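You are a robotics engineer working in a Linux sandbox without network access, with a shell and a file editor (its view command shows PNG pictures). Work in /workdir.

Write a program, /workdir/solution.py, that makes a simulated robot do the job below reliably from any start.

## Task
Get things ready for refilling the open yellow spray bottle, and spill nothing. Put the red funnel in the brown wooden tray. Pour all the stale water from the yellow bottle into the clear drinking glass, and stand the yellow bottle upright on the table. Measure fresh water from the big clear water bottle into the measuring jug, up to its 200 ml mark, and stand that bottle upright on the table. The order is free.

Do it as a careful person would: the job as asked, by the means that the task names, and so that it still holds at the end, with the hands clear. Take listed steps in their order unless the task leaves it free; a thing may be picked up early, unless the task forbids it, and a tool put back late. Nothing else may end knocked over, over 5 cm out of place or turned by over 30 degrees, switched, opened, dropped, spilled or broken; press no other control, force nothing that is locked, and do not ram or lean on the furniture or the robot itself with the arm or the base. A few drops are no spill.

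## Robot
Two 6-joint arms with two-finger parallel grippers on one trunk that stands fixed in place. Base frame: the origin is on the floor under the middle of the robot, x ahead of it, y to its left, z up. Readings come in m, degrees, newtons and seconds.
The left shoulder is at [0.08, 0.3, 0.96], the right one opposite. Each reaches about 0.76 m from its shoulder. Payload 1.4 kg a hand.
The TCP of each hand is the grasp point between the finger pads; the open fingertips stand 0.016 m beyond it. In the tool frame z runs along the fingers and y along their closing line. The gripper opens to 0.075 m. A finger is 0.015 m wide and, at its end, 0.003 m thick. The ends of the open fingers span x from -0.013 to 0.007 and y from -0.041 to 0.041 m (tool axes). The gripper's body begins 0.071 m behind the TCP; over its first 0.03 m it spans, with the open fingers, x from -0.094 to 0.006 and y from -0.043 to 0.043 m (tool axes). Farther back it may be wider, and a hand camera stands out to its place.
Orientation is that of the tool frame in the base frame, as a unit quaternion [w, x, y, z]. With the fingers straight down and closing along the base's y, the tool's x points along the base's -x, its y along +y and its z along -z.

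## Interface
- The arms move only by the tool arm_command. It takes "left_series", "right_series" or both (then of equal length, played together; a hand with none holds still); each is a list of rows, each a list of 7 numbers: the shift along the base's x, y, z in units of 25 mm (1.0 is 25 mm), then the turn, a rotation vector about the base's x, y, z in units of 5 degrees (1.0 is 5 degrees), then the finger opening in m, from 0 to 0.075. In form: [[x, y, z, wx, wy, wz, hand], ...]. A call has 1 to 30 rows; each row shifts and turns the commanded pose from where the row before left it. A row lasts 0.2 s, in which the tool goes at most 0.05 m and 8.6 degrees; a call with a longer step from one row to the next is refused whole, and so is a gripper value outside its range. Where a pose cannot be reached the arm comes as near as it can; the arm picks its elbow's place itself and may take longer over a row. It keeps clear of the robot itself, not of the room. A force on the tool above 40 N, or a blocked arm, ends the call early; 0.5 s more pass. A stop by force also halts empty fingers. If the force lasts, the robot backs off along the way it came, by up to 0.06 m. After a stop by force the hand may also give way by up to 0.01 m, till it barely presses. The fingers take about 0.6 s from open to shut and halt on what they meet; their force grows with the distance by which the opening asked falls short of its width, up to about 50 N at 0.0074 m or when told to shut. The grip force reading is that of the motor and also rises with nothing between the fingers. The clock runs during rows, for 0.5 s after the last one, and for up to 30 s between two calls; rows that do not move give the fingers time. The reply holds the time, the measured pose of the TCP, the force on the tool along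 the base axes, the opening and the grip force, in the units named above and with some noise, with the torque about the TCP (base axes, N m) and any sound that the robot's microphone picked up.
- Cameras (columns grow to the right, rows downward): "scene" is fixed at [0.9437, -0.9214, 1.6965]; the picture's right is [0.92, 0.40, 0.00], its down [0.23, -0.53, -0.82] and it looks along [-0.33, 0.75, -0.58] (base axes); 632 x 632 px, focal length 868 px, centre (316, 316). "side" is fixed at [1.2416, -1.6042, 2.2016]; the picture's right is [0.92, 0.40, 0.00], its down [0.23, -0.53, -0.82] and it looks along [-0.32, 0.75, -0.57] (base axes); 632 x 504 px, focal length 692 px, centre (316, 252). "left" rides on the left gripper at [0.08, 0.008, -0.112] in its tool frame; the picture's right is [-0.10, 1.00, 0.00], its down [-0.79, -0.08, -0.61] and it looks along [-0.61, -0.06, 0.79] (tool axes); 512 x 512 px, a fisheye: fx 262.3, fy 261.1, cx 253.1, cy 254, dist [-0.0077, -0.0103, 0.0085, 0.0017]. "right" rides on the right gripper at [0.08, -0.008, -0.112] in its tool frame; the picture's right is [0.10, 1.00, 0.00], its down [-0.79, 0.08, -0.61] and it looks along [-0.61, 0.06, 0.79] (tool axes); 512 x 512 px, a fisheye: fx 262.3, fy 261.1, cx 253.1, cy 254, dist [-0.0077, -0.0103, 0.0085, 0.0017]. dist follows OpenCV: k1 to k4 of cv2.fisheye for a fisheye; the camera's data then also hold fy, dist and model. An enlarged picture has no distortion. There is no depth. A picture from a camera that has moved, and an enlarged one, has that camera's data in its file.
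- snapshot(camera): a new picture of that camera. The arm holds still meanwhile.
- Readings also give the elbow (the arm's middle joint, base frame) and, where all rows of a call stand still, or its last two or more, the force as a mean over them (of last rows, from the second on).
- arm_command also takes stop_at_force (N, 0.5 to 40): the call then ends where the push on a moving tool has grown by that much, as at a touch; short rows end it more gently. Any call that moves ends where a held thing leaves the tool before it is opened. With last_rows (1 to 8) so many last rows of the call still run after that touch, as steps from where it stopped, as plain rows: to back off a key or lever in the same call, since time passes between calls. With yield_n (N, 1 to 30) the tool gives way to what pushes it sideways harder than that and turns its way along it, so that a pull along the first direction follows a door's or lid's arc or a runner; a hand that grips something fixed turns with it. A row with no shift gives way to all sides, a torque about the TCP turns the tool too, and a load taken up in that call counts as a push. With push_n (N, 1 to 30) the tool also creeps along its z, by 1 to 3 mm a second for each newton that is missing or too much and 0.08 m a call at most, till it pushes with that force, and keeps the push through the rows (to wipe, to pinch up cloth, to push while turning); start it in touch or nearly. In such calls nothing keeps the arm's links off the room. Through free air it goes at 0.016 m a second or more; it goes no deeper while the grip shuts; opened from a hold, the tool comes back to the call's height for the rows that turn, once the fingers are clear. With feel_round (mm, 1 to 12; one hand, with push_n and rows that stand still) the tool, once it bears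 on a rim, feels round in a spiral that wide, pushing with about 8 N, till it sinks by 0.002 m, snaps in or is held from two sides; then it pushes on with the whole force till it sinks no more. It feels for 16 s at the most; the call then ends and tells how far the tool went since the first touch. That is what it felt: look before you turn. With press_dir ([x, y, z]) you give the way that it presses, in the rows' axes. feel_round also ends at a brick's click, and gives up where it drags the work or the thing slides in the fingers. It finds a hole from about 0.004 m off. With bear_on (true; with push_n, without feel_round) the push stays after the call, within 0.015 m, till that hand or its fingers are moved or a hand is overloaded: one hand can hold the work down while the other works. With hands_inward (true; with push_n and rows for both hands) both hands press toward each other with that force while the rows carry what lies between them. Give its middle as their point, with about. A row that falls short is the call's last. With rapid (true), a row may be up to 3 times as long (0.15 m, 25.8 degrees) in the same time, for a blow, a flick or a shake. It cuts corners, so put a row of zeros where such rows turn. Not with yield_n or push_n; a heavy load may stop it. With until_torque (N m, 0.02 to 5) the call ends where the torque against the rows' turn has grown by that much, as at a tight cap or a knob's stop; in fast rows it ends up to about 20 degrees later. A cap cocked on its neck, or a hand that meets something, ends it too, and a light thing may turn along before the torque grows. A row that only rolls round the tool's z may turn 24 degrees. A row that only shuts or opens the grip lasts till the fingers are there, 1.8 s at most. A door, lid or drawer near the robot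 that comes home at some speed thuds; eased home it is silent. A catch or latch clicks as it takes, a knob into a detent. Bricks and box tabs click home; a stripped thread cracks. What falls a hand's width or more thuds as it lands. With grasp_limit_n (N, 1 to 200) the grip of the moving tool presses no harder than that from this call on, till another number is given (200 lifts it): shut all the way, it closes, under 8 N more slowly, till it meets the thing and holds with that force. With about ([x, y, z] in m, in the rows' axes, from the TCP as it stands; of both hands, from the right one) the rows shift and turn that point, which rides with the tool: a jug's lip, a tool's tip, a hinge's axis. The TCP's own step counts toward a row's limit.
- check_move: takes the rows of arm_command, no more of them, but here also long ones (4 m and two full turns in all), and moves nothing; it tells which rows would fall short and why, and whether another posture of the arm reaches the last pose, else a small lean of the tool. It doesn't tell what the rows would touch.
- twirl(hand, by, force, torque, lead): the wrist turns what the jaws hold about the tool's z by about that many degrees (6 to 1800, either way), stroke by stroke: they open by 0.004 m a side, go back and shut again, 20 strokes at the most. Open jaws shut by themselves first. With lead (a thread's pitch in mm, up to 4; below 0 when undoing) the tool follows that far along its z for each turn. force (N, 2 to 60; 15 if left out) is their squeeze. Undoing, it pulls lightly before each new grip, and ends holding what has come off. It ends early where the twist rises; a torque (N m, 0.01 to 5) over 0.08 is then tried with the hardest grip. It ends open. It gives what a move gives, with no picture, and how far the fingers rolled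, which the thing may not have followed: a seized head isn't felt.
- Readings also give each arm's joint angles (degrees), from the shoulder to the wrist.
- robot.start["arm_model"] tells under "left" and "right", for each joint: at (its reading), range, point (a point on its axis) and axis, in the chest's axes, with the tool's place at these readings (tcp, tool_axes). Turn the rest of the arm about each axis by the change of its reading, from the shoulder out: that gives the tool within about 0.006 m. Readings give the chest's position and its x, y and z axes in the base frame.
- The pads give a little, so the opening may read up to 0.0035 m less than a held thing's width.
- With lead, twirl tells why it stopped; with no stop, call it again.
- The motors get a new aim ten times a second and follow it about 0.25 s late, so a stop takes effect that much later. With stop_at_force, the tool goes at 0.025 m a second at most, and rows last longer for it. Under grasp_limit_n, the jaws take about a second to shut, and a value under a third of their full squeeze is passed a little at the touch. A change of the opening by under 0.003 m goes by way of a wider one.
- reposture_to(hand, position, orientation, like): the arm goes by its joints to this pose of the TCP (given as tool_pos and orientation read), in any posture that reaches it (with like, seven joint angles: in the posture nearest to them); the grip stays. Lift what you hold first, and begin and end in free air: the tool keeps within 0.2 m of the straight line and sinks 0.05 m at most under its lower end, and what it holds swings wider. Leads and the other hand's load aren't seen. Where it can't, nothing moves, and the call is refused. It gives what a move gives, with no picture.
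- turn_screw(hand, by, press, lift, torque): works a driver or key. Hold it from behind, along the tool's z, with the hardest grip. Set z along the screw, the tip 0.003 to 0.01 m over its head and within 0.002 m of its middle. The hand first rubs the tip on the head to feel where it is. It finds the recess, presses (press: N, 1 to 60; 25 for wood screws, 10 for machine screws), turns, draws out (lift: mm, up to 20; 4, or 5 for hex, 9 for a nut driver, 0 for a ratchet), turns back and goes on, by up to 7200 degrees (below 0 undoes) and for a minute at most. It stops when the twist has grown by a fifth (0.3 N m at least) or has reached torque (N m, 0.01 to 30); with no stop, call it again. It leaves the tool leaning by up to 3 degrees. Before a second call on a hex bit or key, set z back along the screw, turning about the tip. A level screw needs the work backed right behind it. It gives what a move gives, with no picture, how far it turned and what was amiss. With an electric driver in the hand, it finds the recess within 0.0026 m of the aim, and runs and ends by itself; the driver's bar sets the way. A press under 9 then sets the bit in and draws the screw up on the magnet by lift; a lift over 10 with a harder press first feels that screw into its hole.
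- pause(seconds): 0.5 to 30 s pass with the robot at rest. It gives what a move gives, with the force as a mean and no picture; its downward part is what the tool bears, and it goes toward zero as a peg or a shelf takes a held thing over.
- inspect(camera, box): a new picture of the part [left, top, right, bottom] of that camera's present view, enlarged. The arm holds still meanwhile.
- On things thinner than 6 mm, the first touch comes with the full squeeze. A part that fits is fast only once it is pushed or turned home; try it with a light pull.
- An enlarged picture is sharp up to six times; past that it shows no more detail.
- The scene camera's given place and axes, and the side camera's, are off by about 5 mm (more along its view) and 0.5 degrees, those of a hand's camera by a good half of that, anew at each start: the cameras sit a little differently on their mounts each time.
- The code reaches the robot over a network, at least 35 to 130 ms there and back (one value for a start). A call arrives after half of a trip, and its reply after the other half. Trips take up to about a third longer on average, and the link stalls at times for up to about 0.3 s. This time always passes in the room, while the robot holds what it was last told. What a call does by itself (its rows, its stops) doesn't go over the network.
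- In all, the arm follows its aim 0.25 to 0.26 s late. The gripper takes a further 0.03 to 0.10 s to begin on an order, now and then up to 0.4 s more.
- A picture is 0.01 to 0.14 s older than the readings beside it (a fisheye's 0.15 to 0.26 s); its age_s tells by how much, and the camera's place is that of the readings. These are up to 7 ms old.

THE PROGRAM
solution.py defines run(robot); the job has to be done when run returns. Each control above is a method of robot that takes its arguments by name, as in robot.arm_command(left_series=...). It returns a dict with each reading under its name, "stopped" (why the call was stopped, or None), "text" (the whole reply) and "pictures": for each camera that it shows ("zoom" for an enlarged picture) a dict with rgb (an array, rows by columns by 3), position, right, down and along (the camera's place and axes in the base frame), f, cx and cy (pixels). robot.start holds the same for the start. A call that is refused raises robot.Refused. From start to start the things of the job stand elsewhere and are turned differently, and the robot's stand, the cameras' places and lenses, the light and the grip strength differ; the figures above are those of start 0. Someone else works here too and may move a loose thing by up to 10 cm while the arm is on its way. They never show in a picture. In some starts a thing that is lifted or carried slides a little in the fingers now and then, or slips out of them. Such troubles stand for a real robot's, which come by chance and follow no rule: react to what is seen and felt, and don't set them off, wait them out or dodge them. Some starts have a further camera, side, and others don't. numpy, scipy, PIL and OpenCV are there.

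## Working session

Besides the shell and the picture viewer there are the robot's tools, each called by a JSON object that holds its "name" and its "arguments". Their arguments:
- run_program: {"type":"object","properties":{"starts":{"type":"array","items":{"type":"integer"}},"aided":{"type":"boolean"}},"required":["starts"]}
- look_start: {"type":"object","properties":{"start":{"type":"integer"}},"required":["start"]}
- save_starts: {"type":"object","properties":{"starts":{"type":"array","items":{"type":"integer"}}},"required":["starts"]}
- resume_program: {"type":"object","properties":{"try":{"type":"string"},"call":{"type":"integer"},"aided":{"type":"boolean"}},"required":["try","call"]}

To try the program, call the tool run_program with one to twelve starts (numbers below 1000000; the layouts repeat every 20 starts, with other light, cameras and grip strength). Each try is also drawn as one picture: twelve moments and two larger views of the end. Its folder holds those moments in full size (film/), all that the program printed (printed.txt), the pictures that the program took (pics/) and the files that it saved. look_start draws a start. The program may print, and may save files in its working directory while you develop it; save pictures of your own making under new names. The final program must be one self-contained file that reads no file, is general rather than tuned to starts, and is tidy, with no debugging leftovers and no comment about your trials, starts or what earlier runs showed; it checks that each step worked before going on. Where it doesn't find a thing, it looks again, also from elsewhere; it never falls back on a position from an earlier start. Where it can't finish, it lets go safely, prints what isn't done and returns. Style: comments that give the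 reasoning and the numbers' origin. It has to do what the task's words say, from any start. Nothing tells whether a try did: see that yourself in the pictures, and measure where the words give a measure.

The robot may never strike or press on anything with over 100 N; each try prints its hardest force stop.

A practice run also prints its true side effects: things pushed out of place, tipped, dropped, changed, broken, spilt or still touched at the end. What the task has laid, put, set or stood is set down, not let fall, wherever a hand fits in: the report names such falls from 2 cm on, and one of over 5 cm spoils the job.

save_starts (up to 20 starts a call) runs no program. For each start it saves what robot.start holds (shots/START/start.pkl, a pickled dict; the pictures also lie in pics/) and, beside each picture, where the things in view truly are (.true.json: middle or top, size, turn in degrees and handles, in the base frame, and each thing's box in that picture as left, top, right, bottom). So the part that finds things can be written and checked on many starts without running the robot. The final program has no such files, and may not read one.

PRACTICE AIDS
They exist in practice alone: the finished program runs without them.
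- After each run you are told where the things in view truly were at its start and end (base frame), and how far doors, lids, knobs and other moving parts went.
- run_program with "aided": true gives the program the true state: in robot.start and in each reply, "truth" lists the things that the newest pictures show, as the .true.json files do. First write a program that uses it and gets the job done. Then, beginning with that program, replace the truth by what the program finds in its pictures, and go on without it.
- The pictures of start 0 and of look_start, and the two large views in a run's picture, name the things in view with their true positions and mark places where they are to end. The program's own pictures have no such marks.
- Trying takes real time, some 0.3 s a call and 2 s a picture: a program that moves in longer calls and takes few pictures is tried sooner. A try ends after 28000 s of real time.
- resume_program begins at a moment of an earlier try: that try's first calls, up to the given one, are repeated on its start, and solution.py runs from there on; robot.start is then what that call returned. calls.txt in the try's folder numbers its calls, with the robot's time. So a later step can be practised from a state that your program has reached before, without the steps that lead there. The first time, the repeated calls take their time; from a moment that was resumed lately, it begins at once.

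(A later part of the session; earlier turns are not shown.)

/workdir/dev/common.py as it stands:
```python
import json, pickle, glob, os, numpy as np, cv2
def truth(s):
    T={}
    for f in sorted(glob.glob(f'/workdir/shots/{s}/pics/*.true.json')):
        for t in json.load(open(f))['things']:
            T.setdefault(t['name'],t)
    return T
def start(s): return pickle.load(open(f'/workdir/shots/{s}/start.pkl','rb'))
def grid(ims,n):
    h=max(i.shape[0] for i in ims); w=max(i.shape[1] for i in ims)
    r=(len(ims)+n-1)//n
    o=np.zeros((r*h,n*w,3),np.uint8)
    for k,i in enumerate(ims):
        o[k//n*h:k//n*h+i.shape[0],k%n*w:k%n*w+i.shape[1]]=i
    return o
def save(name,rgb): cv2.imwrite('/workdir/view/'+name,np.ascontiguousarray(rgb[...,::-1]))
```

```bash
cd /workdir; ls -R runs | head -60; cat runs/002_start1/calls.txt | cut -c1-200; grep -v "paper towel" runs/002_start1/printed.txt | cut -c1-900
```

```text
runs:
002_start1

runs/002_start1:
calls.txt
film
film.png
out.pkl
pics
printed.txt
solution.py

runs/002_start1/film:
00_0s.png
01_0s.png
02_0s.png
03_0s.png
04_0s.png
05_0s.png
06_3s.png
07_3s.png
08_3s.png
09_3s.png
10_3s.png
11_3s.png

runs/002_start1/pics:
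000_left.json
000_left.png
000_right.json
000_right.png
000_scene.json
000_scene.png
000_side.json
000_side.png
002_zoom.json
002_zoom.png
003_zoom.json
003_zoom.png
004_zoom.json
004_zoom.png
005_zoom.json
005_zoom.png
006_zoom.json
006_zoom.png
007_zoom.json
007_zoom.png
008_zoom.json
008_zoom.png
009_zoom.json
009_zoom.png
010_zoom.json
010_zoom.png
011_zoom.json
011_zoom.png
012_zoom.json
012_zoom.png
013_zoom.json
013_zoom.png
1 1.4 s arm_command
2 1.5 s inspect
3 1.6 s inspect
4 1.7 s inspect
5 1.8 s inspect
6 1.9 s inspect
7 2.1 s inspect
8 2.2 s inspect
9 2.3 s inspect
10 2.4 s inspect
11 2.5 s inspect
12 2.6 s inspect
13 2.7 s inspect
14 2.8 s check_move
/workdir/runs/002_start1 3.13.15 (main, Aug  5 2026, 12:25:43) [GCC 15.3.0] 2 ['Refused', 'start']
dict_keys(['stopped', 'text', 'time', 'left_tool_pos', 'left_orientation', 'left_ft_force', 'left_wrist_torque', 'left_gripper_width', 'left_gripper_force', 'left_joint angles', 'left_elbow', 'right_tool_pos', 'right_orientation', 'right_ft_force', 'right_wrist_torque', 'right_gripper_width', 'right_gripper_force', 'right_joint angles', 'right_elbow', 'chest position', 'chest axes', 'truth', 'pictures', 'arm_model'])
2.102327346801758 time: 1.4
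left_tool_pos: [0.3978, 0.3011, 0.9773]
left_orientation: [-0.004, 0.0, 1.0, -0.004]
left_ft_force: [-2.0, 0.0, -2.2]
left_wrist_torque: [-0.02, -0.03, 0.0]
left_gripper_width: 0.075
left_gripper_force: 0.1
left_joint angles: [-0.4, 25.1, 0.0, 74.6, 80.7, 89.6, -0.3]
left_elbow: [0.1919, 0.3009, 1.1991]
right_tool_pos: [0.3991, -0.2992, 0.9803]
right_orientation: [-0.003, -0.003, 1.0, 0.003]
right_ft_force: [-1.5, -0.5, -2.2]
right_wrist_torque: [0.0, -0.03, 0.03]
right_gripper_width: 0.075
right_gripper_force: 0.0
right_joint angles: [0.0, 25.5, 0.0, 73.3, 81.7, 89.7, -0.3]
right_elbow: [0.1929, -0.3, 1.198]
left joints allow a turn about the tool's z of: [120.0, -120.0]
right joints allow a turn about the tool's z of: [120.0, -120.0]
chest position: [0.0001, -0.0001, 0.9599]
chest axes: [[1.0, 0.0, 0.0], [0.0, 1.0, 0.0], [0.0, 0.0, 1.0]] [] dict_keys(['stopped', 'text', 'time', 'left_tool_pos', 'left_orientation', 'left_ft_force', 'left_wrist_torque', 'left_gripper_width', 'left_gripper_force', 'left_joint angles', 'left_elbow', 'right_tool_pos', 'right_orientation', 'right_ft_force', 'right_wrist_torque', 'right_gripper_width', 'right_gripper_force', 'right_joint angles', 'right_elbow', "left joints allow a turn about the tool's z of", "right joints allow a turn about the tool's z of", 'chest position', 'chest axes', 'truth', 'pictures'])
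scene funnel 1.475731611251831 None {'zoom': {'position': array([ 0.8476, -0.4831,  1.6341]), 'right': array([0.8006, 0.5991, 0.    ]), 'down': array([ 0.3972, -0.5307, -0.7487]), 'along': array([-0.4486,  0.5995, -0.6629]), 'f': 5157.4, 'cx': 624.5, 'cy': -214.4, 'age_s': 0.032, 'rgb': (632, 632, 3)}}
scene yellow spray bottle 0.9900808334350586 None {'zoom': {'position': array([ 0.8476, -0.4831,  1.6341]), 'right': array([0.8006, 0.5991, 0.    ]), 'down': array([ 0.3972, -0.5307, -0.7487]), 'along': array([-0.4486,  0.5995, -0.6629]), 'f': 3702.8, 'cx': -561.8, 'cy': 178.3, 'age_s': 0.066, 'rgb': (632, 632, 3)}}
scene tumbler 0.9446539878845215 None {'zoom': {'position': array([ 0.8476, -0.4831,  1.6341]), 'right': array([0.8006, 0.5991, 0.    ]), 'down': array([ 0.3972, -0.5307, -0.7487]), 'along': array([-0.4486,  0.5995, -0.6629]), 'f': 5037.5, 'cx': 297.6, 'cy': 95.5, 'age_s': 0.062, 'rgb': (632, 632, 3)}}
scene big water bottle 1.0838987827301025 None {'zoom': {'position': array([ 0.8476, -0.4831,  1.6341]), 'right': array([0.8006, 0.5991, 0.    ]), 'down': array([ 0.3972, -0.5307, -0.7487]), 'along': array([-0.4486,  0.5995, -0.6629]), 'f': 1653.5, 'cx': 448.7, 'cy': -24.1, 'age_s': 0.039, 'rgb': (632, 632, 3)}}
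scene measuring jug 1.3311679363250732 None {'zoom': {'position': array([ 0.8476, -0.4831,  1.6341]), 'right': array([0.8006, 0.5991, 0.    ]), 'down': array([ 0.3972, -0.5307, -0.7487]), 'along': array([-0.4486,  0.5995, -0.6629]), 'f': 2674.2, 'cx': -62.4, 'cy': -167.8, 'age_s': 0.072, 'rgb': (632, 632, 3)}}
side funnel 2.8996455669403076 None {'zoom': {'position': array([0.2259, 1.2167, 2.158 ]), 'right': array([-0.985 , -0.1724,  0.    ]), 'down': array([-0.125 ,  0.714 , -0.6889]), 'along': array([ 0.1188, -0.6786, -0.7248]), 'f': 6344.6, 'cx': -18.5, 'cy': -247.4, 'age_s': 0.06, 'rgb': (504, 632, 3)}}
side yellow spray bottle 1.1962857246398926 None {'zoom': {'position': array([0.2259, 1.2167, 2.158 ]), 'right': array([-0.985 , -0.1724,  0.    ]), 'down': array([-0.125 ,  0.714 , -0.6889]), 'along': array([ 0.1188, -0.6786, -0.7248]), 'f': 4010.9, 'cx': 788.1, 'cy': -411.3, 'age_s': 0.093, 'rgb': (504, 632, 3)}}
side tumbler 1.5524160861968994 None {'zoom': {'position': array([0.2259, 1.2167, 2.158 ]), 'right': array([-0.985 , -0.1724,  0.    ]), 'down': array([-0.125 ,  0.714 , -0.6889]), 'along': array([ 0.1188, -0.6786, -0.7248]), 'f': 5628.3, 'cx': 96.5, 'cy': -439.0, 'age_s': 0.07, 'rgb': (504, 632, 3)}}
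side big water bottle 0.95050048828125 None {'zoom': {'position': array([0.2259, 1.2167, 2.158 ]), 'right': array([-0.985 , -0.1724,  0.    ]), 'down': array([-0.125 ,  0.714 , -0.6889]), 'along': array([ 0.1188, -0.6786, -0.7248]), 'f': 2705.1, 'cx': 333.6, 'cy': 406.3, 'age_s': 0.057, 'rgb': (504, 632, 3)}}
side measuring jug 0.9904670715332031 None {'zoom': {'position': array([0.2259, 1.2167, 2.158 ]), 'right': array([-0.985 , -0.1724,  0.    ]), 'down': array([-0.125 ,  0.714 , -0.6889]), 'along': array([ 0.1188, -0.6786, -0.7248]), 'f': 3673.2, 'cx': 650.2, 'cy': 69.0, 'age_s': 0.09, 'rgb': (504, 632, 3)}}
5.31 times; it has an f, cx and cy of its own
{'zoom': {'position': array([0.3191, 0.3091, 1.0883]), 'right': array([ 0.0971,  0.9953, -0.0082]), 'down': array([ 0.791 , -0.0721,  0.6076]), 'along': array([ 0.6041, -0.0655, -0.7942]), 'f': 430.8, 'cx': 248.8, 'cy': 250.8, 'age_s': 0.192, 'rgb': (512, 512, 3)}}
{'zoom': {'position': array([ 0.321 , -0.3083,  1.0915]), 'right': array([-0.1031,  0.9947,  0.0062]), 'down': array([0.7907, 0.0782, 0.6072]), 'along': array([ 0.6034,  0.0675, -0.7945]), 'f': 430.8, 'cx': 248.8, 'cy': 250.8, 'age_s': 0.167, 'rgb': (512, 512, 3)}}
```

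```bash
cd /workdir/dev; cat > sheet.py <<'EOF'
import sys; from common import *
# usage: sheet.py out ncols scale files...
out,n,sc=sys.argv[1],int(sys.argv[2]),float(sys.argv[3])
ims=[]
for f in sys.argv[4:]:
    im=cv2.imread(f)[...,::-1]
    if sc!=1: im=cv2.resize(im,None,fx=sc,fy=sc,interpolation=cv2.INTER_AREA if sc<1 else cv2.INTER_CUBIC)
    im=np.ascontiguousarray(im); cv2.putText(im,os.path.basename(f)[:-4],(3,14),0,.45,(255,255,0),1)
    ims.append(im)
save(out,grid(ims,n))
EOF
python3 sheet.py a.png 2 1 ../runs/002_start1/pics/00{3,4,5,6}_zoom.png; python3 sheet.py b.png 2 1 ../runs/002_start1/pics/0{02,08,10,11}_zoom.png; tail -8 ../runs/002_start1/printed.txt | cut -c1-600
```

```text
side yellow spray bottle 1.1962857246398926 None {'zoom': {'position': array([0.2259, 1.2167, 2.158 ]), 'right': array([-0.985 , -0.1724,  0.    ]), 'down': array([-0.125 ,  0.714 , -0.6889]), 'along': array([ 0.1188, -0.6786, -0.7248]), 'f': 4010.9, 'cx': 788.1, 'cy': -411.3, 'age_s': 0.093, 'rgb': (504, 632, 3)}}
side tumbler 1.5524160861968994 None {'zoom': {'position': array([0.2259, 1.2167, 2.158 ]), 'right': array([-0.985 , -0.1724,  0.    ]), 'down': array([-0.125 ,  0.714 , -0.6889]), 'along': array([ 0.1188, -0.6786, -0.7248]), 'f': 5628.3, 'cx': 96.5, 'cy': -439.0, 'age_s': 0.07, 'rgb': (504, 632, 3)}}
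side big water bottle 0.95050048828125 None {'zoom': {'position': array([0.2259, 1.2167, 2.158 ]), 'right': array([-0.985 , -0.1724,  0.    ]), 'down': array([-0.125 ,  0.714 , -0.6889]), 'along': array([ 0.1188, -0.6786, -0.7248]), 'f': 2705.1, 'cx': 333.6, 'cy': 406.3, 'age_s': 0.057, 'rgb': (504, 632, 3)}}
side measuring jug 0.9904670715332031 None {'zoom': {'position': array([0.2259, 1.2167, 2.158 ]), 'right': array([-0.985 , -0.1724,  0.    ]), 'down': array([-0.125 ,  0.714 , -0.6889]), 'along': array([ 0.1188, -0.6786, -0.7248]), 'f': 3673.2, 'cx': 650.2, 'cy': 69.0, 'age_s': 0.09, 'rgb': (504, 632, 3)}}
5.31 times; it has an f, cx and cy of its own
{'zoom': {'position': array([0.3191, 0.3091, 1.0883]), 'right': array([ 0.0971,  0.9953, -0.0082]), 'down': array([ 0.791 , -0.0721,  0.6076]), 'along': array([ 0.6041, -0.0655, -0.7942]), 'f': 430.8, 'cx': 248.8, 'cy': 250.8, 'age_s': 0.192, 'rgb': (512, 512, 3)}}
{'zoom': {'position': array([ 0.321 , -0.3083,  1.0915]), 'right': array([-0.1031,  0.9947,  0.0062]), 'down': array([0.7907, 0.0782, 0.6072]), 'along': array([ 0.6034,  0.0675, -0.7945]), 'f': 430.8, 'cx': 248.8, 'cy': 250.8, 'age_s': 0.167, 'rgb': (512, 512, 3)}}
{'stopped': None, 'text': 'left hand would fall short: row 1, 2 (row 1: joint 4 at its end (1 is at the shoulder); short by 0.162 m and 0.0 degrees; no clear posture reaches the last pose from here)', 'left hand would fall short': 'row 1, 2 (row 1: joint 4 at its end (1 is at the shoulder); short by 0.162 m and 0.0 degrees; no clear posture reaches the last pose from here)', 'truth': [{'name': 'funnel', 'centre': [0.324, 0.103, 0.782], 'size': [0.091, 0.08, 0.064], 'yaw': 10.0, 'tilt': 0, 'foot_top_z': [0.75, 0.813]}, {'name': 'tray', 'top': [0.78, 0.14, 0.759], 'size': [0.288, 0.188], 'yaw': 
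```

View /workdir/view/a.png

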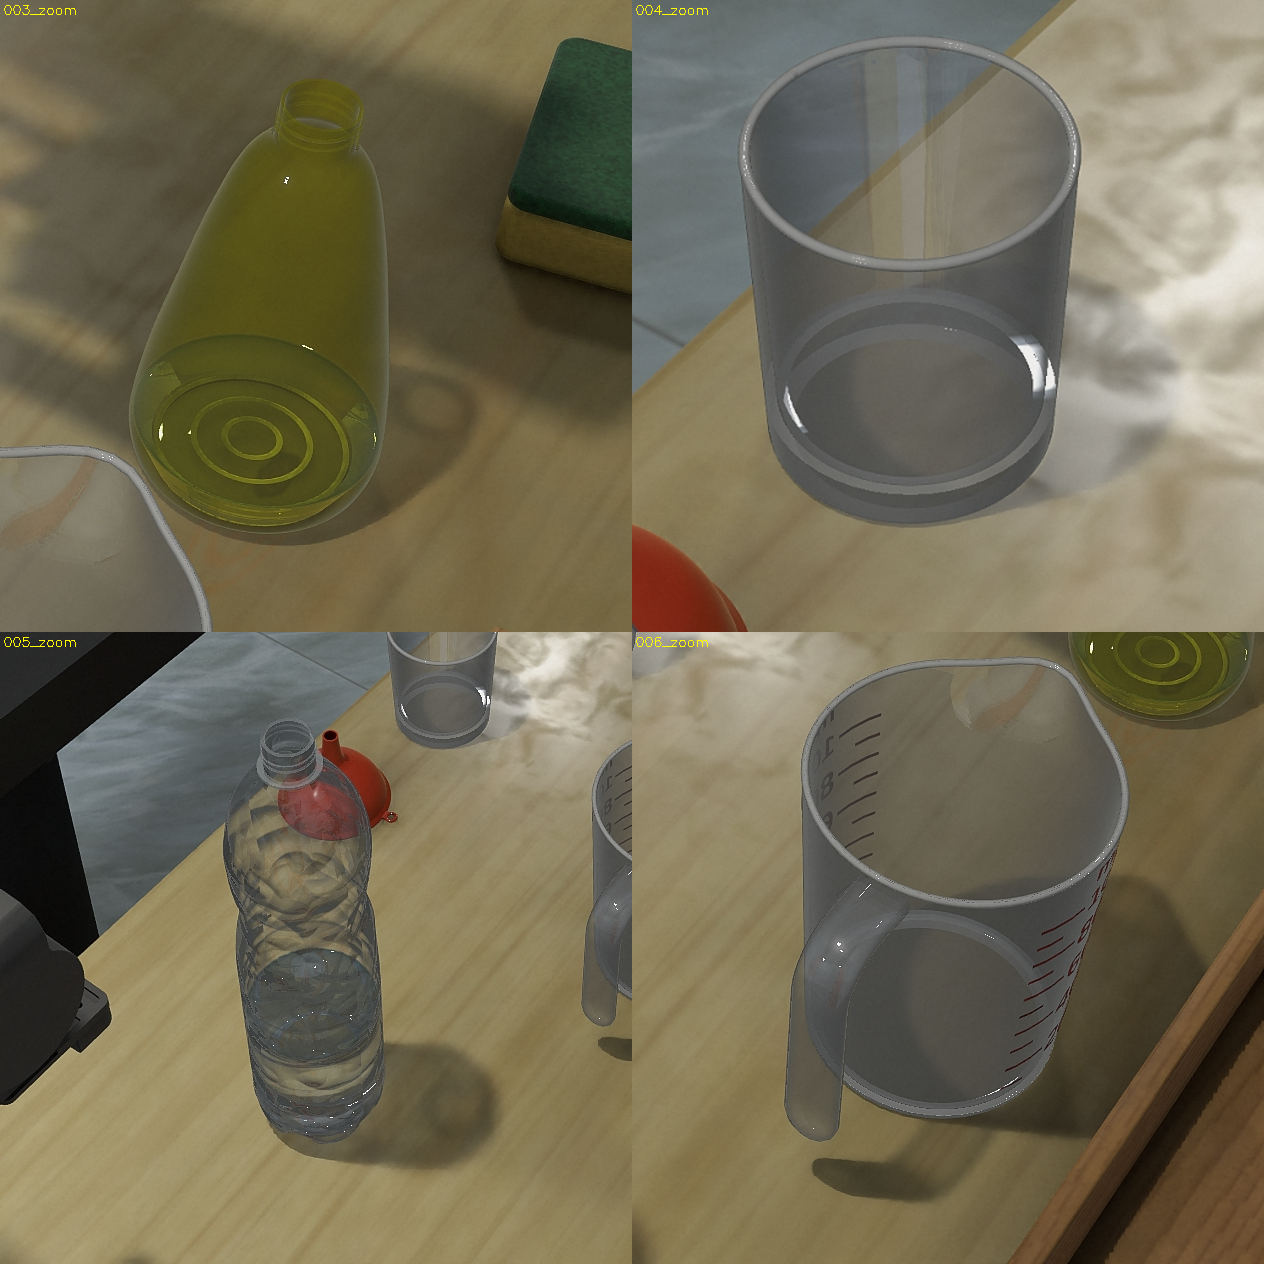

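View /workdir/view/b.png

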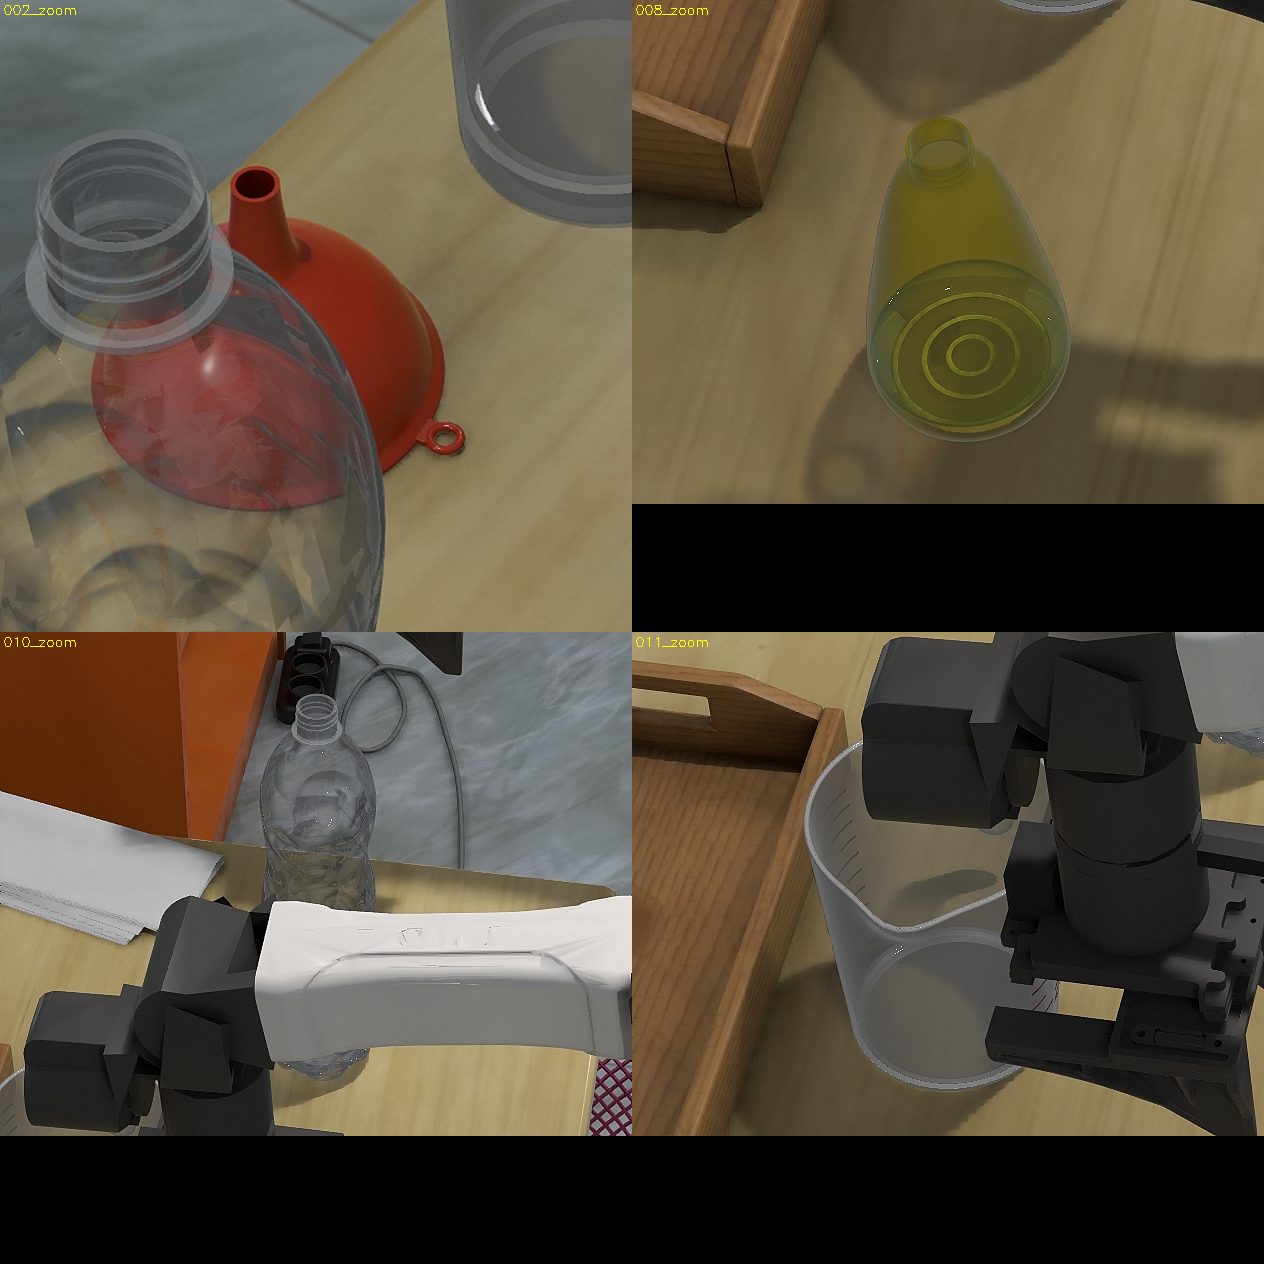

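```bash
cd /workdir/dev; python3 -c "
from common import *
import numpy as np
from scipy.spatial.transform import Rotation as Ro
np.set_printoptions(precision=4,suppress=True,linewidth=150)
for s in (0,8,12,14):
  for h in ('left','right'):
    m=start(s)['arm_model'][h]
    # bring to zero configuration (q=0 except joint 6 = 90)
    P=np.array(m['point']);A=np.array(m['axis']);tcp=np.array(m['tcp']);R=np.array(m['tool_axes']).T
    goal=[0,0,0,0,0,90,0]
    for j in range(7):
        if j==2: continue
        r=Ro.from_rotvec(A[j]/np.linalg.norm(A[j])*np.radians(goal[j]-m['at'][j])).as_matrix()
        p=P[j].copy()
        P[j+1:]=(P[j+1:]-p)@r.T+p; A[j+1:]=A[j+1:]@r.T; tcp=r@(tcp-p)+p; R=r@R
    print(s,h,P[[0,1,3,4,5,6]].ravel(),tcp); print('   ',A[[0,1,3,4,5,6]].ravel(),R.ravel())
"
```

```text
0 left [ 0.06    0.3    -0.0409  0.08    0.3    -0.      0.08    0.3     0.2639  0.0199  0.3     0.5089 -0.0197  0.3     0.5829  0.0199  0.3     0.6182] [0.0638 0.3    0.7492]
    [ 0.      0.     -1.     -0.      1.      0.     -0.      1.     -0.     -0.      1.     -0.     -1.     -0.     -0.0001  0.0001 -0.     -1.    ] [ 1.     -0.0001 -0.0001  0.      1.      0.      0.0001 -0.      1.    ]
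0 right [ 0.06   -0.3    -0.0409  0.08   -0.2999  0.      0.08   -0.3     0.264   0.02   -0.3     0.509  -0.0195 -0.3     0.5831  0.02   -0.3     0.6183] [ 0.064  -0.3     0.7494]
    [ 0.      0.      1.      0.0001  1.      0.      0.0001  1.     -0.      0.0001  1.      0.      1.     -0.0001  0.      0.      0.0001  1.    ] [ 1.     -0.      0.      0.      1.      0.0001 -0.     -0.0001  1.    ]
8 left [ 0.06    0.3    -0.0409  0.08    0.3     0.      0.08    0.3     0.264   0.0199  0.3     0.509  -0.0196  0.3     0.583   0.0199  0.3     0.6183] [0.0639 0.3    0.7493]
    [ 0.      0.     -1.     -0.0001  1.      0.     -0.0001  1.      0.     -0.0001  1.     -0.     -1.     -0.0001  0.0001 -0.0001 -0.     -1.    ] [ 1.     -0.      0.0001  0.      1.      0.     -0.0001  0.      1.    ]
8 right [ 0.06   -0.3    -0.0409  0.08   -0.3     0.      0.08   -0.3     0.264   0.0201 -0.3     0.509  -0.0195 -0.3     0.5829  0.02   -0.3     0.6183] [ 0.064  -0.3     0.7492]
    [ 0.      0.      1.     -0.0001  1.      0.     -0.0001  1.      0.     -0.0001  1.      0.      1.      0.0001 -0.0001  0.0002  0.0001  1.    ] [ 1.     -0.      0.0002 -0.      1.      0.0001 -0.0002 -0.0001  1.    ]
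12 left [ 0.06    0.3    -0.0409  0.08    0.2999  0.      0.08    0.3     0.264   0.0199  0.2999  0.5091 -0.0195  0.3     0.583   0.02    0.3     0.6184] [0.064  0.3    0.7494]
    [ 0.      0.     -1.      0.0001  1.      0.      0.0001  1.     -0.      0.0001  1.     -0.     -1.      0.0001 -0.      0.0001  0.     -1.    ] [ 1.     -0.     -0.0001 -0.      1.     -0.      0.0001  0.      1.    ]
12 right [ 0.06   -0.3    -0.0409  0.08   -0.2999 -0.      0.08   -0.2999  0.264   0.0201 -0.2999  0.5091 -0.0194 -0.3     0.5831  0.0201 -0.3     0.6184] [ 0.0642 -0.3     0.7493]
    [ 0.      0.      1.     -0.      1.      0.     -0.      1.     -0.     -0.      1.      0.      1.      0.     -0.0001  0.0002 -0.      1.    ] [ 1.     -0.      0.0002  0.      1.     -0.     -0.0002  0.      1.    ]
14 left [ 0.06    0.3    -0.0409  0.08    0.3     0.      0.08    0.3     0.264   0.02    0.3     0.5091 -0.0194  0.3     0.5831  0.02    0.3     0.6184] [0.064  0.3    0.7494]
    [ 0.      0.     -1.      0.0001  1.      0.      0.0001  1.     -0.      0.0001  1.     -0.     -1.      0.0001 -0.0001  0.0001  0.0001 -1.    ] [ 1.      0.     -0.0001 -0.0001  1.     -0.0001  0.0001  0.      1.    ]
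14 right [ 0.06   -0.3    -0.0409  0.08   -0.3     0.      0.08   -0.3     0.264   0.02   -0.3     0.509  -0.0195 -0.3     0.583   0.02   -0.3001  0.6183] [ 0.064  -0.3     0.7492]
    [ 0.      0.      1.     -0.      1.      0.     -0.      1.      0.     -0.      1.     -0.      1.      0.     -0.0001  0.0001  0.0001  1.    ] [ 1.     -0.      0.0001  0.0001  1.      0.0001 -0.0001 -0.0001  1.    ]
```

```bash
cd /workdir/dev; cat > kin.py <<'EOF'
import numpy as np, cv2
from scipy.spatial.transform import Rotation

UP = np.array([0.0, 0.0, 1.0])
TABLE = 0.75
SIGN = {"left": 1.0, "right": -1.0}
def unit(v): 
    v=np.asarray(v,float); return v/np.linalg.norm(v,axis=-1,keepdims=True)
def turn(rv): return Rotation.from_rotvec(rv).as_matrix()
def rotvec(R): return Rotation.from_matrix(R).as_rotvec()
def about(axis, a):
    a=np.asarray(a,float); c,s=np.cos(a),np.sin(a)
    R=np.zeros(a.shape+(3,3)); i,j=(axis+1)%3,(axis+2)%3
    R[...,axis,axis]=1; R[...,i,i]=c; R[...,j,j]=c; R[...,i,j]=-s; R[...,j,i]=s
    return R
def limits(side):
    lo=np.array([-148,-88,2,-88,-88,-118.]); hi=np.array([173,118,175,88,88,118.])
    if side=='left': lo[0],hi[0]=-173,148
    return np.radians(lo),np.radians(hi)
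def frames(side,q):
    q=np.asarray(q,float)
    base=np.array([0.06,0.3*SIGN[side],0.96])
    R0=about(2,q[...,0])
    R1=R0@about(1,q[...,1]); p1=base+R0@np.array([0.02,0,0])
    R2=R0@about(1,q[...,1]+q[...,2]); p2=p1+R1@np.array([0,0,0.264])
    R3=R0@about(1,q[...,1]+q[...,2]+q[...,3]); p3=p2+R2@np.array([-0.06,0,0.245])
    w=p3+R3@np.array([0,0,0.074])
    R4=R3@about(0,q[...,4]); R5=R4@about(2,q[...,5])
    p5=w+R5@np.array([0.044,0,0.1663])
    return [(p1,R1),(p2,R2),(p3,R3),(w,R4),(p5,R5)]
def fk(side,q): return frames(side,q)[-1]
def ik(side,p,R):
    p=np.asarray(p,float)
    w=p-R@np.array([0.044,0,0.1663])-np.array([0.06,0.3*SIGN[side],0.96])
    q0=np.arctan2(w[...,1],w[...,0])
    L=np.swapaxes(about(2,q0),-1,-2)@R
    pitch=np.arctan2(L[...,0,2],L[...,2,2])
    pitch=np.where(pitch<-0.5,pitch+2*np.pi,pitch)
    yaw=np.arcsin(np.clip(-L[...,1,2],-1,1))
    roll=np.arctan2(L[...,1,0],L[...,1,1])
    r=np.hypot(w[...,0],w[...,1])-0.02-0.074*np.sin(pitch); h=w[...,2]-0.074*np.cos(pitch)
    a,b,off=0.264,np.hypot(0.06,0.245),np.arctan2(0.06,0.245)
    c=(r*r+h*h-a*a-b*b)/(2*a*b)
    bend=np.where(np.abs(c)<=1,np.arccos(np.clip(c,-1,1)),np.nan)
    q1=np.arctan2(r,h)-np.arctan2(b*np.sin(bend),a+b*np.cos(bend))
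    q2=bend+off
    return np.stack([q0,q1,q2,pitch-q1-q2,yaw,roll],-1)
def joints(r,side):
    a=np.radians(r[side+'_joint angles']); s=-SIGN[side]
    return np.array([s*a[0],a[1],a[3],a[4],s*(a[5]-np.pi/2),s*a[6]])
def readpose(r,side):
    w,x,y,z=r[side+'_orientation']
    return np.array(r[side+'_tool_pos']),Rotation.from_quat([x,y,z,w]).as_matrix()
def project(c,P):
    R=np.array([c['right'],c['down'],c['along']]); d=(np.asarray(P)-np.asarray(c['position']))@R.T
    if c.get('model')=='fisheye':
        r=np.hypot(d[...,0],d[...,1])+1e-12; t=np.arctan2(r,d[...,2]); k=c['dist']
        td=t*(1+k[0]*t**2+k[1]*t**4+k[2]*t**6+k[3]*t**8)
        return np.stack([c['cx']+c['f']*td*d[...,0]/r,c['cy']+c['fy']*td*d[...,1]/r],-1)
    return np.stack([c['cx']+c['f']*d[...,0]/d[...,2],c['cy']+c['f']*d[...,1]/d[...,2]],-1)
def hand_R(az,pitch,roll=0):
    """fingers toward azimuth az, pitched down by pitch (deg)"""
    return about(2,np.radians(az))@about(1,np.radians(90+pitch))@about(2,np.radians(roll))
EOF
python3 -c "
from common import *; from kin import *
np.set_printoptions(precision=4,suppress=True,linewidth=150)
for s in (0,8,12,13):
  for h in ('left','right'):
    S=start(s); q=joints(S,h); p,R=readpose(S,h); p2,R2=fk(h,q)
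    print(p2-p,np.degrees(rotvec(R2@R.T)),np.degrees(ik(h,p,R)-q))
    c=S['pictures'][h]; print('   cam',R.T@(c['position']-p),R.T@c['right'],R.T@c['down'],R.T@c['along'],c['f'],c['cx'],c['cy'])
"

```

```text
[ 0.0001 -0.0004 -0.0001] [-0.0309  0.013  -0.0864] [ 0.0522 -0.0306  0.0244 -0.0067 -0.0305 -0.0346]
   cam [ 0.0805  0.0085 -0.1107] [-0.0972  0.9953  0.0019] [-0.7873 -0.0758 -0.6119] [-0.6089 -0.0609  0.791 ] 262.3 253.1 254.0
[ 0.0001 -0.      0.    ] [-0.0442  0.0133 -0.0143] [-0.0121 -0.034   0.0499 -0.0289 -0.0443 -0.0263]
   cam [ 0.0798 -0.0072 -0.1123] [0.0977 0.9952 0.0031] [-0.7871  0.0791 -0.6117] [-0.609   0.0574  0.7911] 262.3 253.1 254.0
[-0.0002 -0.0002 -0.0002] [-0.0433  0.1295 -0.0557] [ 0.0105 -0.0837  0.0506 -0.096  -0.0438 -0.0451]
   cam [ 0.0793  0.0088 -0.1104] [-0.0987  0.9951 -0.0005] [-0.7877 -0.0785 -0.6111] [-0.6081 -0.0599  0.7916] 262.3 253.1 254.0
[-0.0001 -0.0001 -0.    ] [-0.0597  0.042   0.0156] [-0.02   -0.0167  0.0093 -0.0344 -0.0599 -0.004 ]
   cam [ 0.0793 -0.0075 -0.1125] [0.098  0.9952 0.0004] [-0.787   0.0778 -0.6119] [-0.609   0.0596  0.791 ] 262.3 253.1 254.0
[-0.0002 -0.     -0.0003] [-0.058   0.016   0.0004] [-0.0241  0.0128 -0.0885  0.0597 -0.058  -0.0237]
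   cam [ 0.0802  0.009  -0.1106] [-0.0963  0.9953 -0.0005] [-0.7872 -0.0766 -0.612 ] [-0.6091 -0.0584  0.791 ] 262.3 253.1 254.0
[-0.0006  0.0001 -0.0005] [ 0.0561  0.0868 -0.0878] [ 0.0318 -0.0034 -0.1222  0.0262  0.0291 -0.056 ]
   cam [ 0.0801 -0.0073 -0.1119] [ 0.0984  0.9952 -0.0021] [-0.787   0.0765 -0.6123] [-0.6091  0.0618  0.7907] 262.3 253.1 254.0
[ 0.0003 -0.0001  0.    ] [-0.0587 -0.0132 -0.0003] [-0.0088 -0.0522  0.0898 -0.0245 -0.0587 -0.0093]
   cam [ 0.0805  0.0077 -0.1105] [-0.0977  0.9952  0.0011] [-0.7878 -0.0767 -0.6111] [-0.6081 -0.0605  0.7915] 262.3 253.1 254.0
[-0.0002 -0.0001 -0.0003] [-0.0057  0.1316 -0.013 ] [ 0.0159 -0.0994  0.0426 -0.0732  0.0213  0.0027]
   cam [ 0.0803 -0.0077 -0.1123] [ 0.0968  0.9952 -0.0008] [-0.7882  0.076  -0.6107] [-0.6078  0.0597  0.792 ] 262.3 253.1 254.0
```

```bash
cd /workdir/dev; cat > exp_base.py <<'EOF'
import pickle, time
LOG=[]
class Drive:
    def __init__(s,robot):
        s.robot=robot; s.r=robot.start
        s.cmd={h:readpose(s.r,h) for h in SIGN}; s.grip={h:0.075 for h in SIGN}
    def poses(s,h,poses,**kw):
        rows=[]; p,R=s.cmd[h]
        for p2,R2 in poses:
            rows.append([*map(float,(p2-p)/0.025),*map(float,np.degrees(rotvec(R2@R.T))/5),s.grip[h]]); p,R=p2,R2
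        s.cmd[h]=(p,R)
        for i in range(0,len(rows),30):
            s.r=s.robot.arm_command(**{h+'_series':rows[i:i+30]},**kw)
            if s.r['stopped']: print('STOP',s.r['text']); break
        return s.r
    def line(s,h,p2,R2=None,v=0.025,w=6,hold=0,**kw):
        p,R=s.cmd[h]; p2=np.asarray(p2,float); R2=R if R2 is None else R2
        rv=rotvec(R2@R.T); n=int(max(np.linalg.norm(p2-p)/v,np.degrees(np.linalg.norm(rv))/w))+1
        return s.poses(h,[(p+(p2-p)*k/n,turn(rv*k/n)@R) for k in list(range(1,n+1))+[n]*hold],**kw)
    def jmove(s,h,q2,v=0.03,w=7,hold=0):
        q=ik(h,*s.cmd[h]); n=1
        while True:
            P,R=fk(h,q+(q2-q)*np.linspace(0,1,n+1)[:,None])
            if np.linalg.norm(np.diff(P,axis=0),axis=1).max()<v and np.degrees(np.linalg.norm(rotvec(R[1:]@np.swapaxes(R[:-1],1,2)),axis=1)).max()<w: break
            n+=1
        return s.poses(h,list(zip(P[1:],R[1:]))+[(P[-1],R[-1])]*hold)
    def err(s,h,tag=''):
        p,R=readpose(s.r,h); pc,Rc=s.cmd[h]
        print(tag,h,'t',s.r['time'],'read-cmd mm',np.round((p-pc)*1000,1),'deg',np.round(np.degrees(rotvec(R@Rc.T)),2),'dq',np.round(np.degrees(joints(s.r,h)-ik(h,pc,Rc)),2),'q',np.round(np.degrees(joints(s.r,h)),1),'F',s.r[h+'_ft_force'],s.r[h+'_wrist_torque'],'w',s.r[h+'_gripper_width'],s.r[h+'_gripper_force'])
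    def snap(s,cam,tag=''):
        r=s.robot.snapshot(camera=cam); c=r['pictures'][cam]
        LOG.append(dict(tag=tag,cam=cam,pic=c,r={k:v for k,v in s.r.items() if k!='pictures'},truth=r.get('truth'))); return c
    def zoom(s,cam,P,h,tag=''):
        c=s.robot.start['pictures'][cam]
        if cam in SIGN:
            c=dict(c); p0,R0=readpose(s.robot.start,cam); p,R=readpose(s.r,cam); D=R@R0.T
            c['position']=p+D@(c['position']-p0)
            for k in ('right','down','along'): c[k]=D@c[k]
        u=project(c,P); d=c['f']*h/np.linalg.norm(P-c['position'])
        H,W=c['rgb'].shape[:2]
        box=[int(max(0,u[0]-d)),int(max(0,u[1]-d)),int(min(W,u[0]+d)),int(min(H,u[1]+d))]
        try: r=s.robot.inspect(camera=cam,box=box)
        except s.robot.Refused as e: print('refused',e); return
        c=r['pictures']['zoom']
        LOG.append(dict(tag=tag,cam=cam,pic=c,r={k:v for k,v in s.r.items() if k!='pictures'},truth=r.get('truth'))); return c
def dump(): pickle.dump(LOG,open('out.pkl','wb'))
def things(r): return {t['name']:t for t in r['truth']}
EOF
cat > e1.py <<'EOF'
def run(robot):
    np.set_printoptions(suppress=True,linewidth=200)
    d=Drive(robot); h='left'
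    for k in range(3):
        d.line(h,d.cmd[h][0],hold=2); d.err(h,'still')
    d.line(h,d.cmd[h][0]+[0,0,0.08]); d.err(h,'up')
    for k in range(2):
        d.line(h,d.cmd[h][0],hold=2); d.err(h,'still')
    for k in range(4):
        d.line(h,d.cmd[h][0]+[0,0,0.003],hold=2); d.err(h,'up3')
    for p,az,pitch,roll in (([.42,.3,.97],0,90,0),([.42,.3,.97],0,90,90),([.42,.3,.97],0,90,-55),([.55,.3,1.05],0,40,0),([.58,.3,1.08],0,0,0),([.58,.3,1.08],0,0,-90),([.58,.3,1.08],0,0,90),([.5,.2,1.05],-60,20,0)):
        q=ik(h,np.array(p),hand_R(az,pitch,roll)); print(np.degrees(q))
        d.jmove(h,q,hold=2); d.err(h,'pose')
        pp,R=readpose(d.r,h)
        for cam in ('scene','side'): d.zoom(cam,pp-0.11*R[:,2],0.2)
        d.snap(h)
    for g in (0.05,0.025,0):
        d.grip[h]=g; d.line(h,d.cmd[h][0],hold=4); d.err(h,'grip'); d.snap(h)
    for cam in ('scene','side'): d.zoom(cam,pp-0.11*R[:,2],0.2)
    dump()
EOF
cat kin.py exp_base.py e1.py > ../solution.py; python3 -c "
from kin import *
np.set_printoptions(suppress=True,precision=1)
for p,az,pitch,roll in (([.42,.3,.97],0,90,0),([.42,.3,.97],0,90,90),([.42,.3,.97],0,90,-55),([.55,.3,1.05],0,40,0),([.58,.3,1.08],0,0,0),([.58,.3,1.08],0,0,-90),([.58,.3,1.08],0,0,90),([.5,.2,1.05],-60,20,0)):
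    print(np.degrees(ik('left',np.array(p),hand_R(az,pitch,roll))))
"
```

```text
[ 0.  30.2 68.6 81.3 -0.   0. ]
[-7.  20.  83.2 76.8 -0.  83. ]
[  5.3  25.8  75.1  79.1   0.  -49.7]
[ 0.  13.8 85.  31.2 -0.   0. ]
[  0.    6.  120.8 -36.8  -0.    0. ]
[  7.1  11.3 125.8 -47.2   7.1 -90. ]
[ -7.1  11.3 125.8 -47.2  -7.1  90. ]
[  3.5   9.1 100.5  19.5  57.2  34.4]
```

{"name": "run_program", "arguments": {"starts": [1], "aided": true}}

```text
start 1: the program ran to its end; ended at 50 s after 50 calls; force stops 0; side effects: none; picture: runs/003_start1/film.png
truly, at the start (base frame, m): funnel middle [0.324, 0.103, 0.782], turned 10.0 degrees; tray top [0.78, 0.14, 0.759], turned -90.0 degrees; yellow spray bottle middle [0.564, 0.36, 0.827], turned 10.0 degrees; tumbler middle [0.333, 0.213, 0.796], turned -99.0 degrees; pine table top [0.628, 0.35, 0.75], turned -90.0 degrees; big water bottle middle [0.465, -0.09, 0.908], turned -143.0 degrees; measuring jug middle [0.58, 0.115, 0.822], turned -90.0 degrees; paper towel middle [0.679, -0.249, 0.757], its own corners [[0.592, -0.184, 0.754], [0.591, -0.186, 0.755], [0.785, -0.229, 0.757], [0.785, -0.228, 0.756]], 54% lying open; paper towel middle [0.678, -0.247, 0.755], its own corners [[0.591, -0.183, 0.752], [0.591, -0.183, 0.753], [0.784, -0.226, 0.755], [0.784, -0.226, 0.755]], 54% lying open; paper towel middle [0.686, -0.233, 0.751], its own corners [[0.626, -0.171, 0.75], [0.626, -0.171, 0.751], [0.77, -0.211, 0.751], [0.77, -0.211, 0.75]], 54% lying open; paper towel middle [0.687, -0.235, 0.752], its own corners [[0.625, -0.173, 0.752], [0.625, -0.174, 0.752], [0.772, -0.213, 0.752], [0.772, -0.213, 0.751]], 55% lying open; paper towel middle [0.692, -0.246, 0.754], its own corners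 [[0.618, -0.18, 0.754], [0.618, -0.18, 0.755], [0.79, -0.227, 0.754], [0.79, -0.227, 0.753]], 54% lying open; paper towel middle [0.694, -0.244, 0.753], its own corners [[0.622, -0.175, 0.753], [0.622, -0.175, 0.753], [0.792, -0.23, 0.751], [0.792, -0.229, 0.75]], 54% lying open; sponge middle [0.61, 0.55, 0.766]; wooden tray middle [0.78, 0.14, 0.781], turned -90.0 degrees; teaspoon middle [0.605, 0.69, 0.757], turned -82.0 degrees
truly, at the end (base frame, m): funnel middle [0.324, 0.103, 0.782], turned 10.0 degrees; tray top [0.78, 0.14, 0.759], turned -90.0 degrees; yellow spray bottle middle [0.564, 0.36, 0.827], turned 10.0 degrees; tumbler middle [0.333, 0.213, 0.796], turned -99.0 degrees; pine table top [0.628, 0.35, 0.75], turned -90.0 degrees; big water bottle middle [0.465, -0.09, 0.908], turned -143.0 degrees; measuring jug middle [0.58, 0.115, 0.822], turned -90.0 degrees; paper towel middle [0.679, -0.249, 0.757], its own corners [[0.592, -0.184, 0.754], [0.591, -0.186, 0.755], [0.785, -0.229, 0.757], [0.785, -0.228, 0.756]], 54% lying open; paper towel middle [0.678, -0.247, 0.755], its own corners [[0.591, -0.183, 0.752], [0.591, -0.183, 0.753], [0.784, -0.226, 0.755], [0.784, -0.226, 0.755]], 54% lying open; paper towel middle [0.686, -0.233, 0.751], its own corners [[0.626, -0.171, 0.75], [0.626, -0.171, 0.751], [0.77, -0.211, 0.751], [0.77, -0.211, 0.75]], 54% lying open; paper towel middle [0.687, -0.235, 0.752], its own corners [[0.625, -0.173, 0.752], [0.625, -0.174, 0.752], [0.772, -0.213, 0.752], [0.772, -0.213, 0.751]], 55% lying open; paper towel middle [0.692, -0.246, 0.754], its own corners [[0.618, -0.18, 0.754], [0.618, -0.18, 0.755], [0.79, -0.227, 0.754], [0.79, -0.227, 0.753]], 54% lying open; paper towel middle [0.694, -0.244, 0.753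], its own corners [[0.622, -0.175, 0.753], [0.622, -0.175, 0.753], [0.792, -0.23, 0.751], [0.792, -0.229, 0.75]], 54% lying open; wooden tray middle [0.78, 0.14, 0.781], turned -90.0 degrees
truly, parts that move: blue sprayer nozzle turns from 0 (shut) to 180 (open) degrees: 180 at the start, 180 to 180 on the way, 180 at the end
75 -0.         83.03174326]
pose left t 17.4 read-cmd mm [ 0.7  1.1 -2.3] deg [-0.    0.49  0.4 ] dq [ 0.17  0.66 -0.41  0.24  0.1  -0.23] q [-6.8 20.7 82.8 77.   0.1 82.8] F [3.9, 0.6, 1.0] [-0.02, 0.01, 0.04] w 0.075 0.0
[  5.34501614  25.82334282  75.05993254  79.11672464   0.         -49.65498386]
pose left t 23.0 read-cmd mm [-1.7 -0.5  1.1] deg [ 0.11 -0.46 -0.49] dq [-0.05 -0.72  0.74 -0.42 -0.    0.35] q [  5.3  25.1  75.8  78.7  -0.  -49.3] F [-2.6, -0.1, -1.4] [0.0, 0.05, -0.04] w 0.075 0.1
[ 0.         13.78451314 85.02479309 31.19069376 -0.          0.        ]
pose left t 26.5 read-cmd mm [-0.8  2.7 -3.9] deg [-0.19  0.56  0.42] dq [ 0.3   0.32  0.18  0.21  0.   -0.2 ] q [ 0.3 14.1 85.2 31.4 -0.  -0.2] F [4.8, 1.1, 1.2] [-0.02, 0.05, 0.05] w 0.075 0.0
[  0.           5.98215447 120.77970565 -36.76186012  -0.           0.        ]
pose left t 29.0 read-cmd mm [ 3.7  1.7 -6.6] deg [0.08 0.65 0.08] dq [ 0.2   1.22 -0.48 -0.04  0.2  -0.  ] q [  0.2   7.2 120.3 -36.8   0.2  -0. ] F [4.4, -0.2, 0.0] [-0.01, 0.08, 0.06] w 0.075 0.0
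[  7.0911206   11.326131   125.83612548 -47.16225648   7.0911206  -90.        ]
pose left t 32.9 read-cmd mm [ 0.2 -0.8  4.3] deg [ 0.46 -0.23  0.46] dq [-0.39 -0.63 -0.34  0.76 -0.79  0.4 ] q [  6.7  10.7 125.5 -46.4   6.3 -89.6] F [0.8, -1.1, 1.8] [0.02, 0.09, 0.03] w 0.075 0.2
[ -7.0911206   11.326131   125.83612548 -47.16225648  -7.0911206   90.        ]
pose left t 39.5 read-cmd mm [-0.2  1.7  2.2] deg [-0.29 -0.29 -0.4 ] dq [ 0.39 -0.23  0.06 -0.14  0.79 -0.3 ] q [ -6.7  11.1 125.9 -47.3  -6.3  89.7] F [-1.2, 1.7, 1.4] [-0.03, -0.01, -0.05] w 0.075 0.0
[  3.45503495   9.1010293  100.51249782  19.54699009  57.20711896  34.39711043]
pose left t 44.0 read-cmd mm [ 0.4  0.3 -6.5] deg [0.49 0.58 0.21] dq [-0.06  0.5   0.29  0.15 -0.51  0.4 ] q [  3.4   9.6 100.8  19.7  56.7  34.8] F [-0.2, -1.1, -2.5] [0.04, -0.08, 0.04] w 0.075 0.0
grip left t 46.2 read-cmd mm [ 0.9  0.6 -5.2] deg [0.05 0.46 0.23] dq [ 0.04  0.5   0.29 -0.25 -0.21  0.  ] q [  3.5   9.6 100.8  19.3  57.   34.4] F [1.9, -0.5, -0.7] [0.06, -0.01, 0.03] w 0.05 0.1
grip left t 48.1 read-cmd mm [ 0.4  0.5 -5.5] deg [0.21 0.48 0.03] dq [ 0.04  0.5   0.29 -0.05 -0.11  0.4 ] q [  3.5   9.6 100.8  19.5  57.1  34.8] F [-1.1, -0.7, -1.8] [-0.01, -0.04, 0.03] w 0.025 0.1
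grip left t 50.0 read-cmd mm [ 0.4  0.2 -5.4] deg [0.21 0.48 0.03] dq [ 0.04  0.5   0.29 -0.05 -0.11  0.3 ] q [  3.5   9.6 100.8  19.5  57.1  34.7] F [-0.2, -1.1, -1.0] [0.05, 0.03, 0.01] w 0.0 42.6
```

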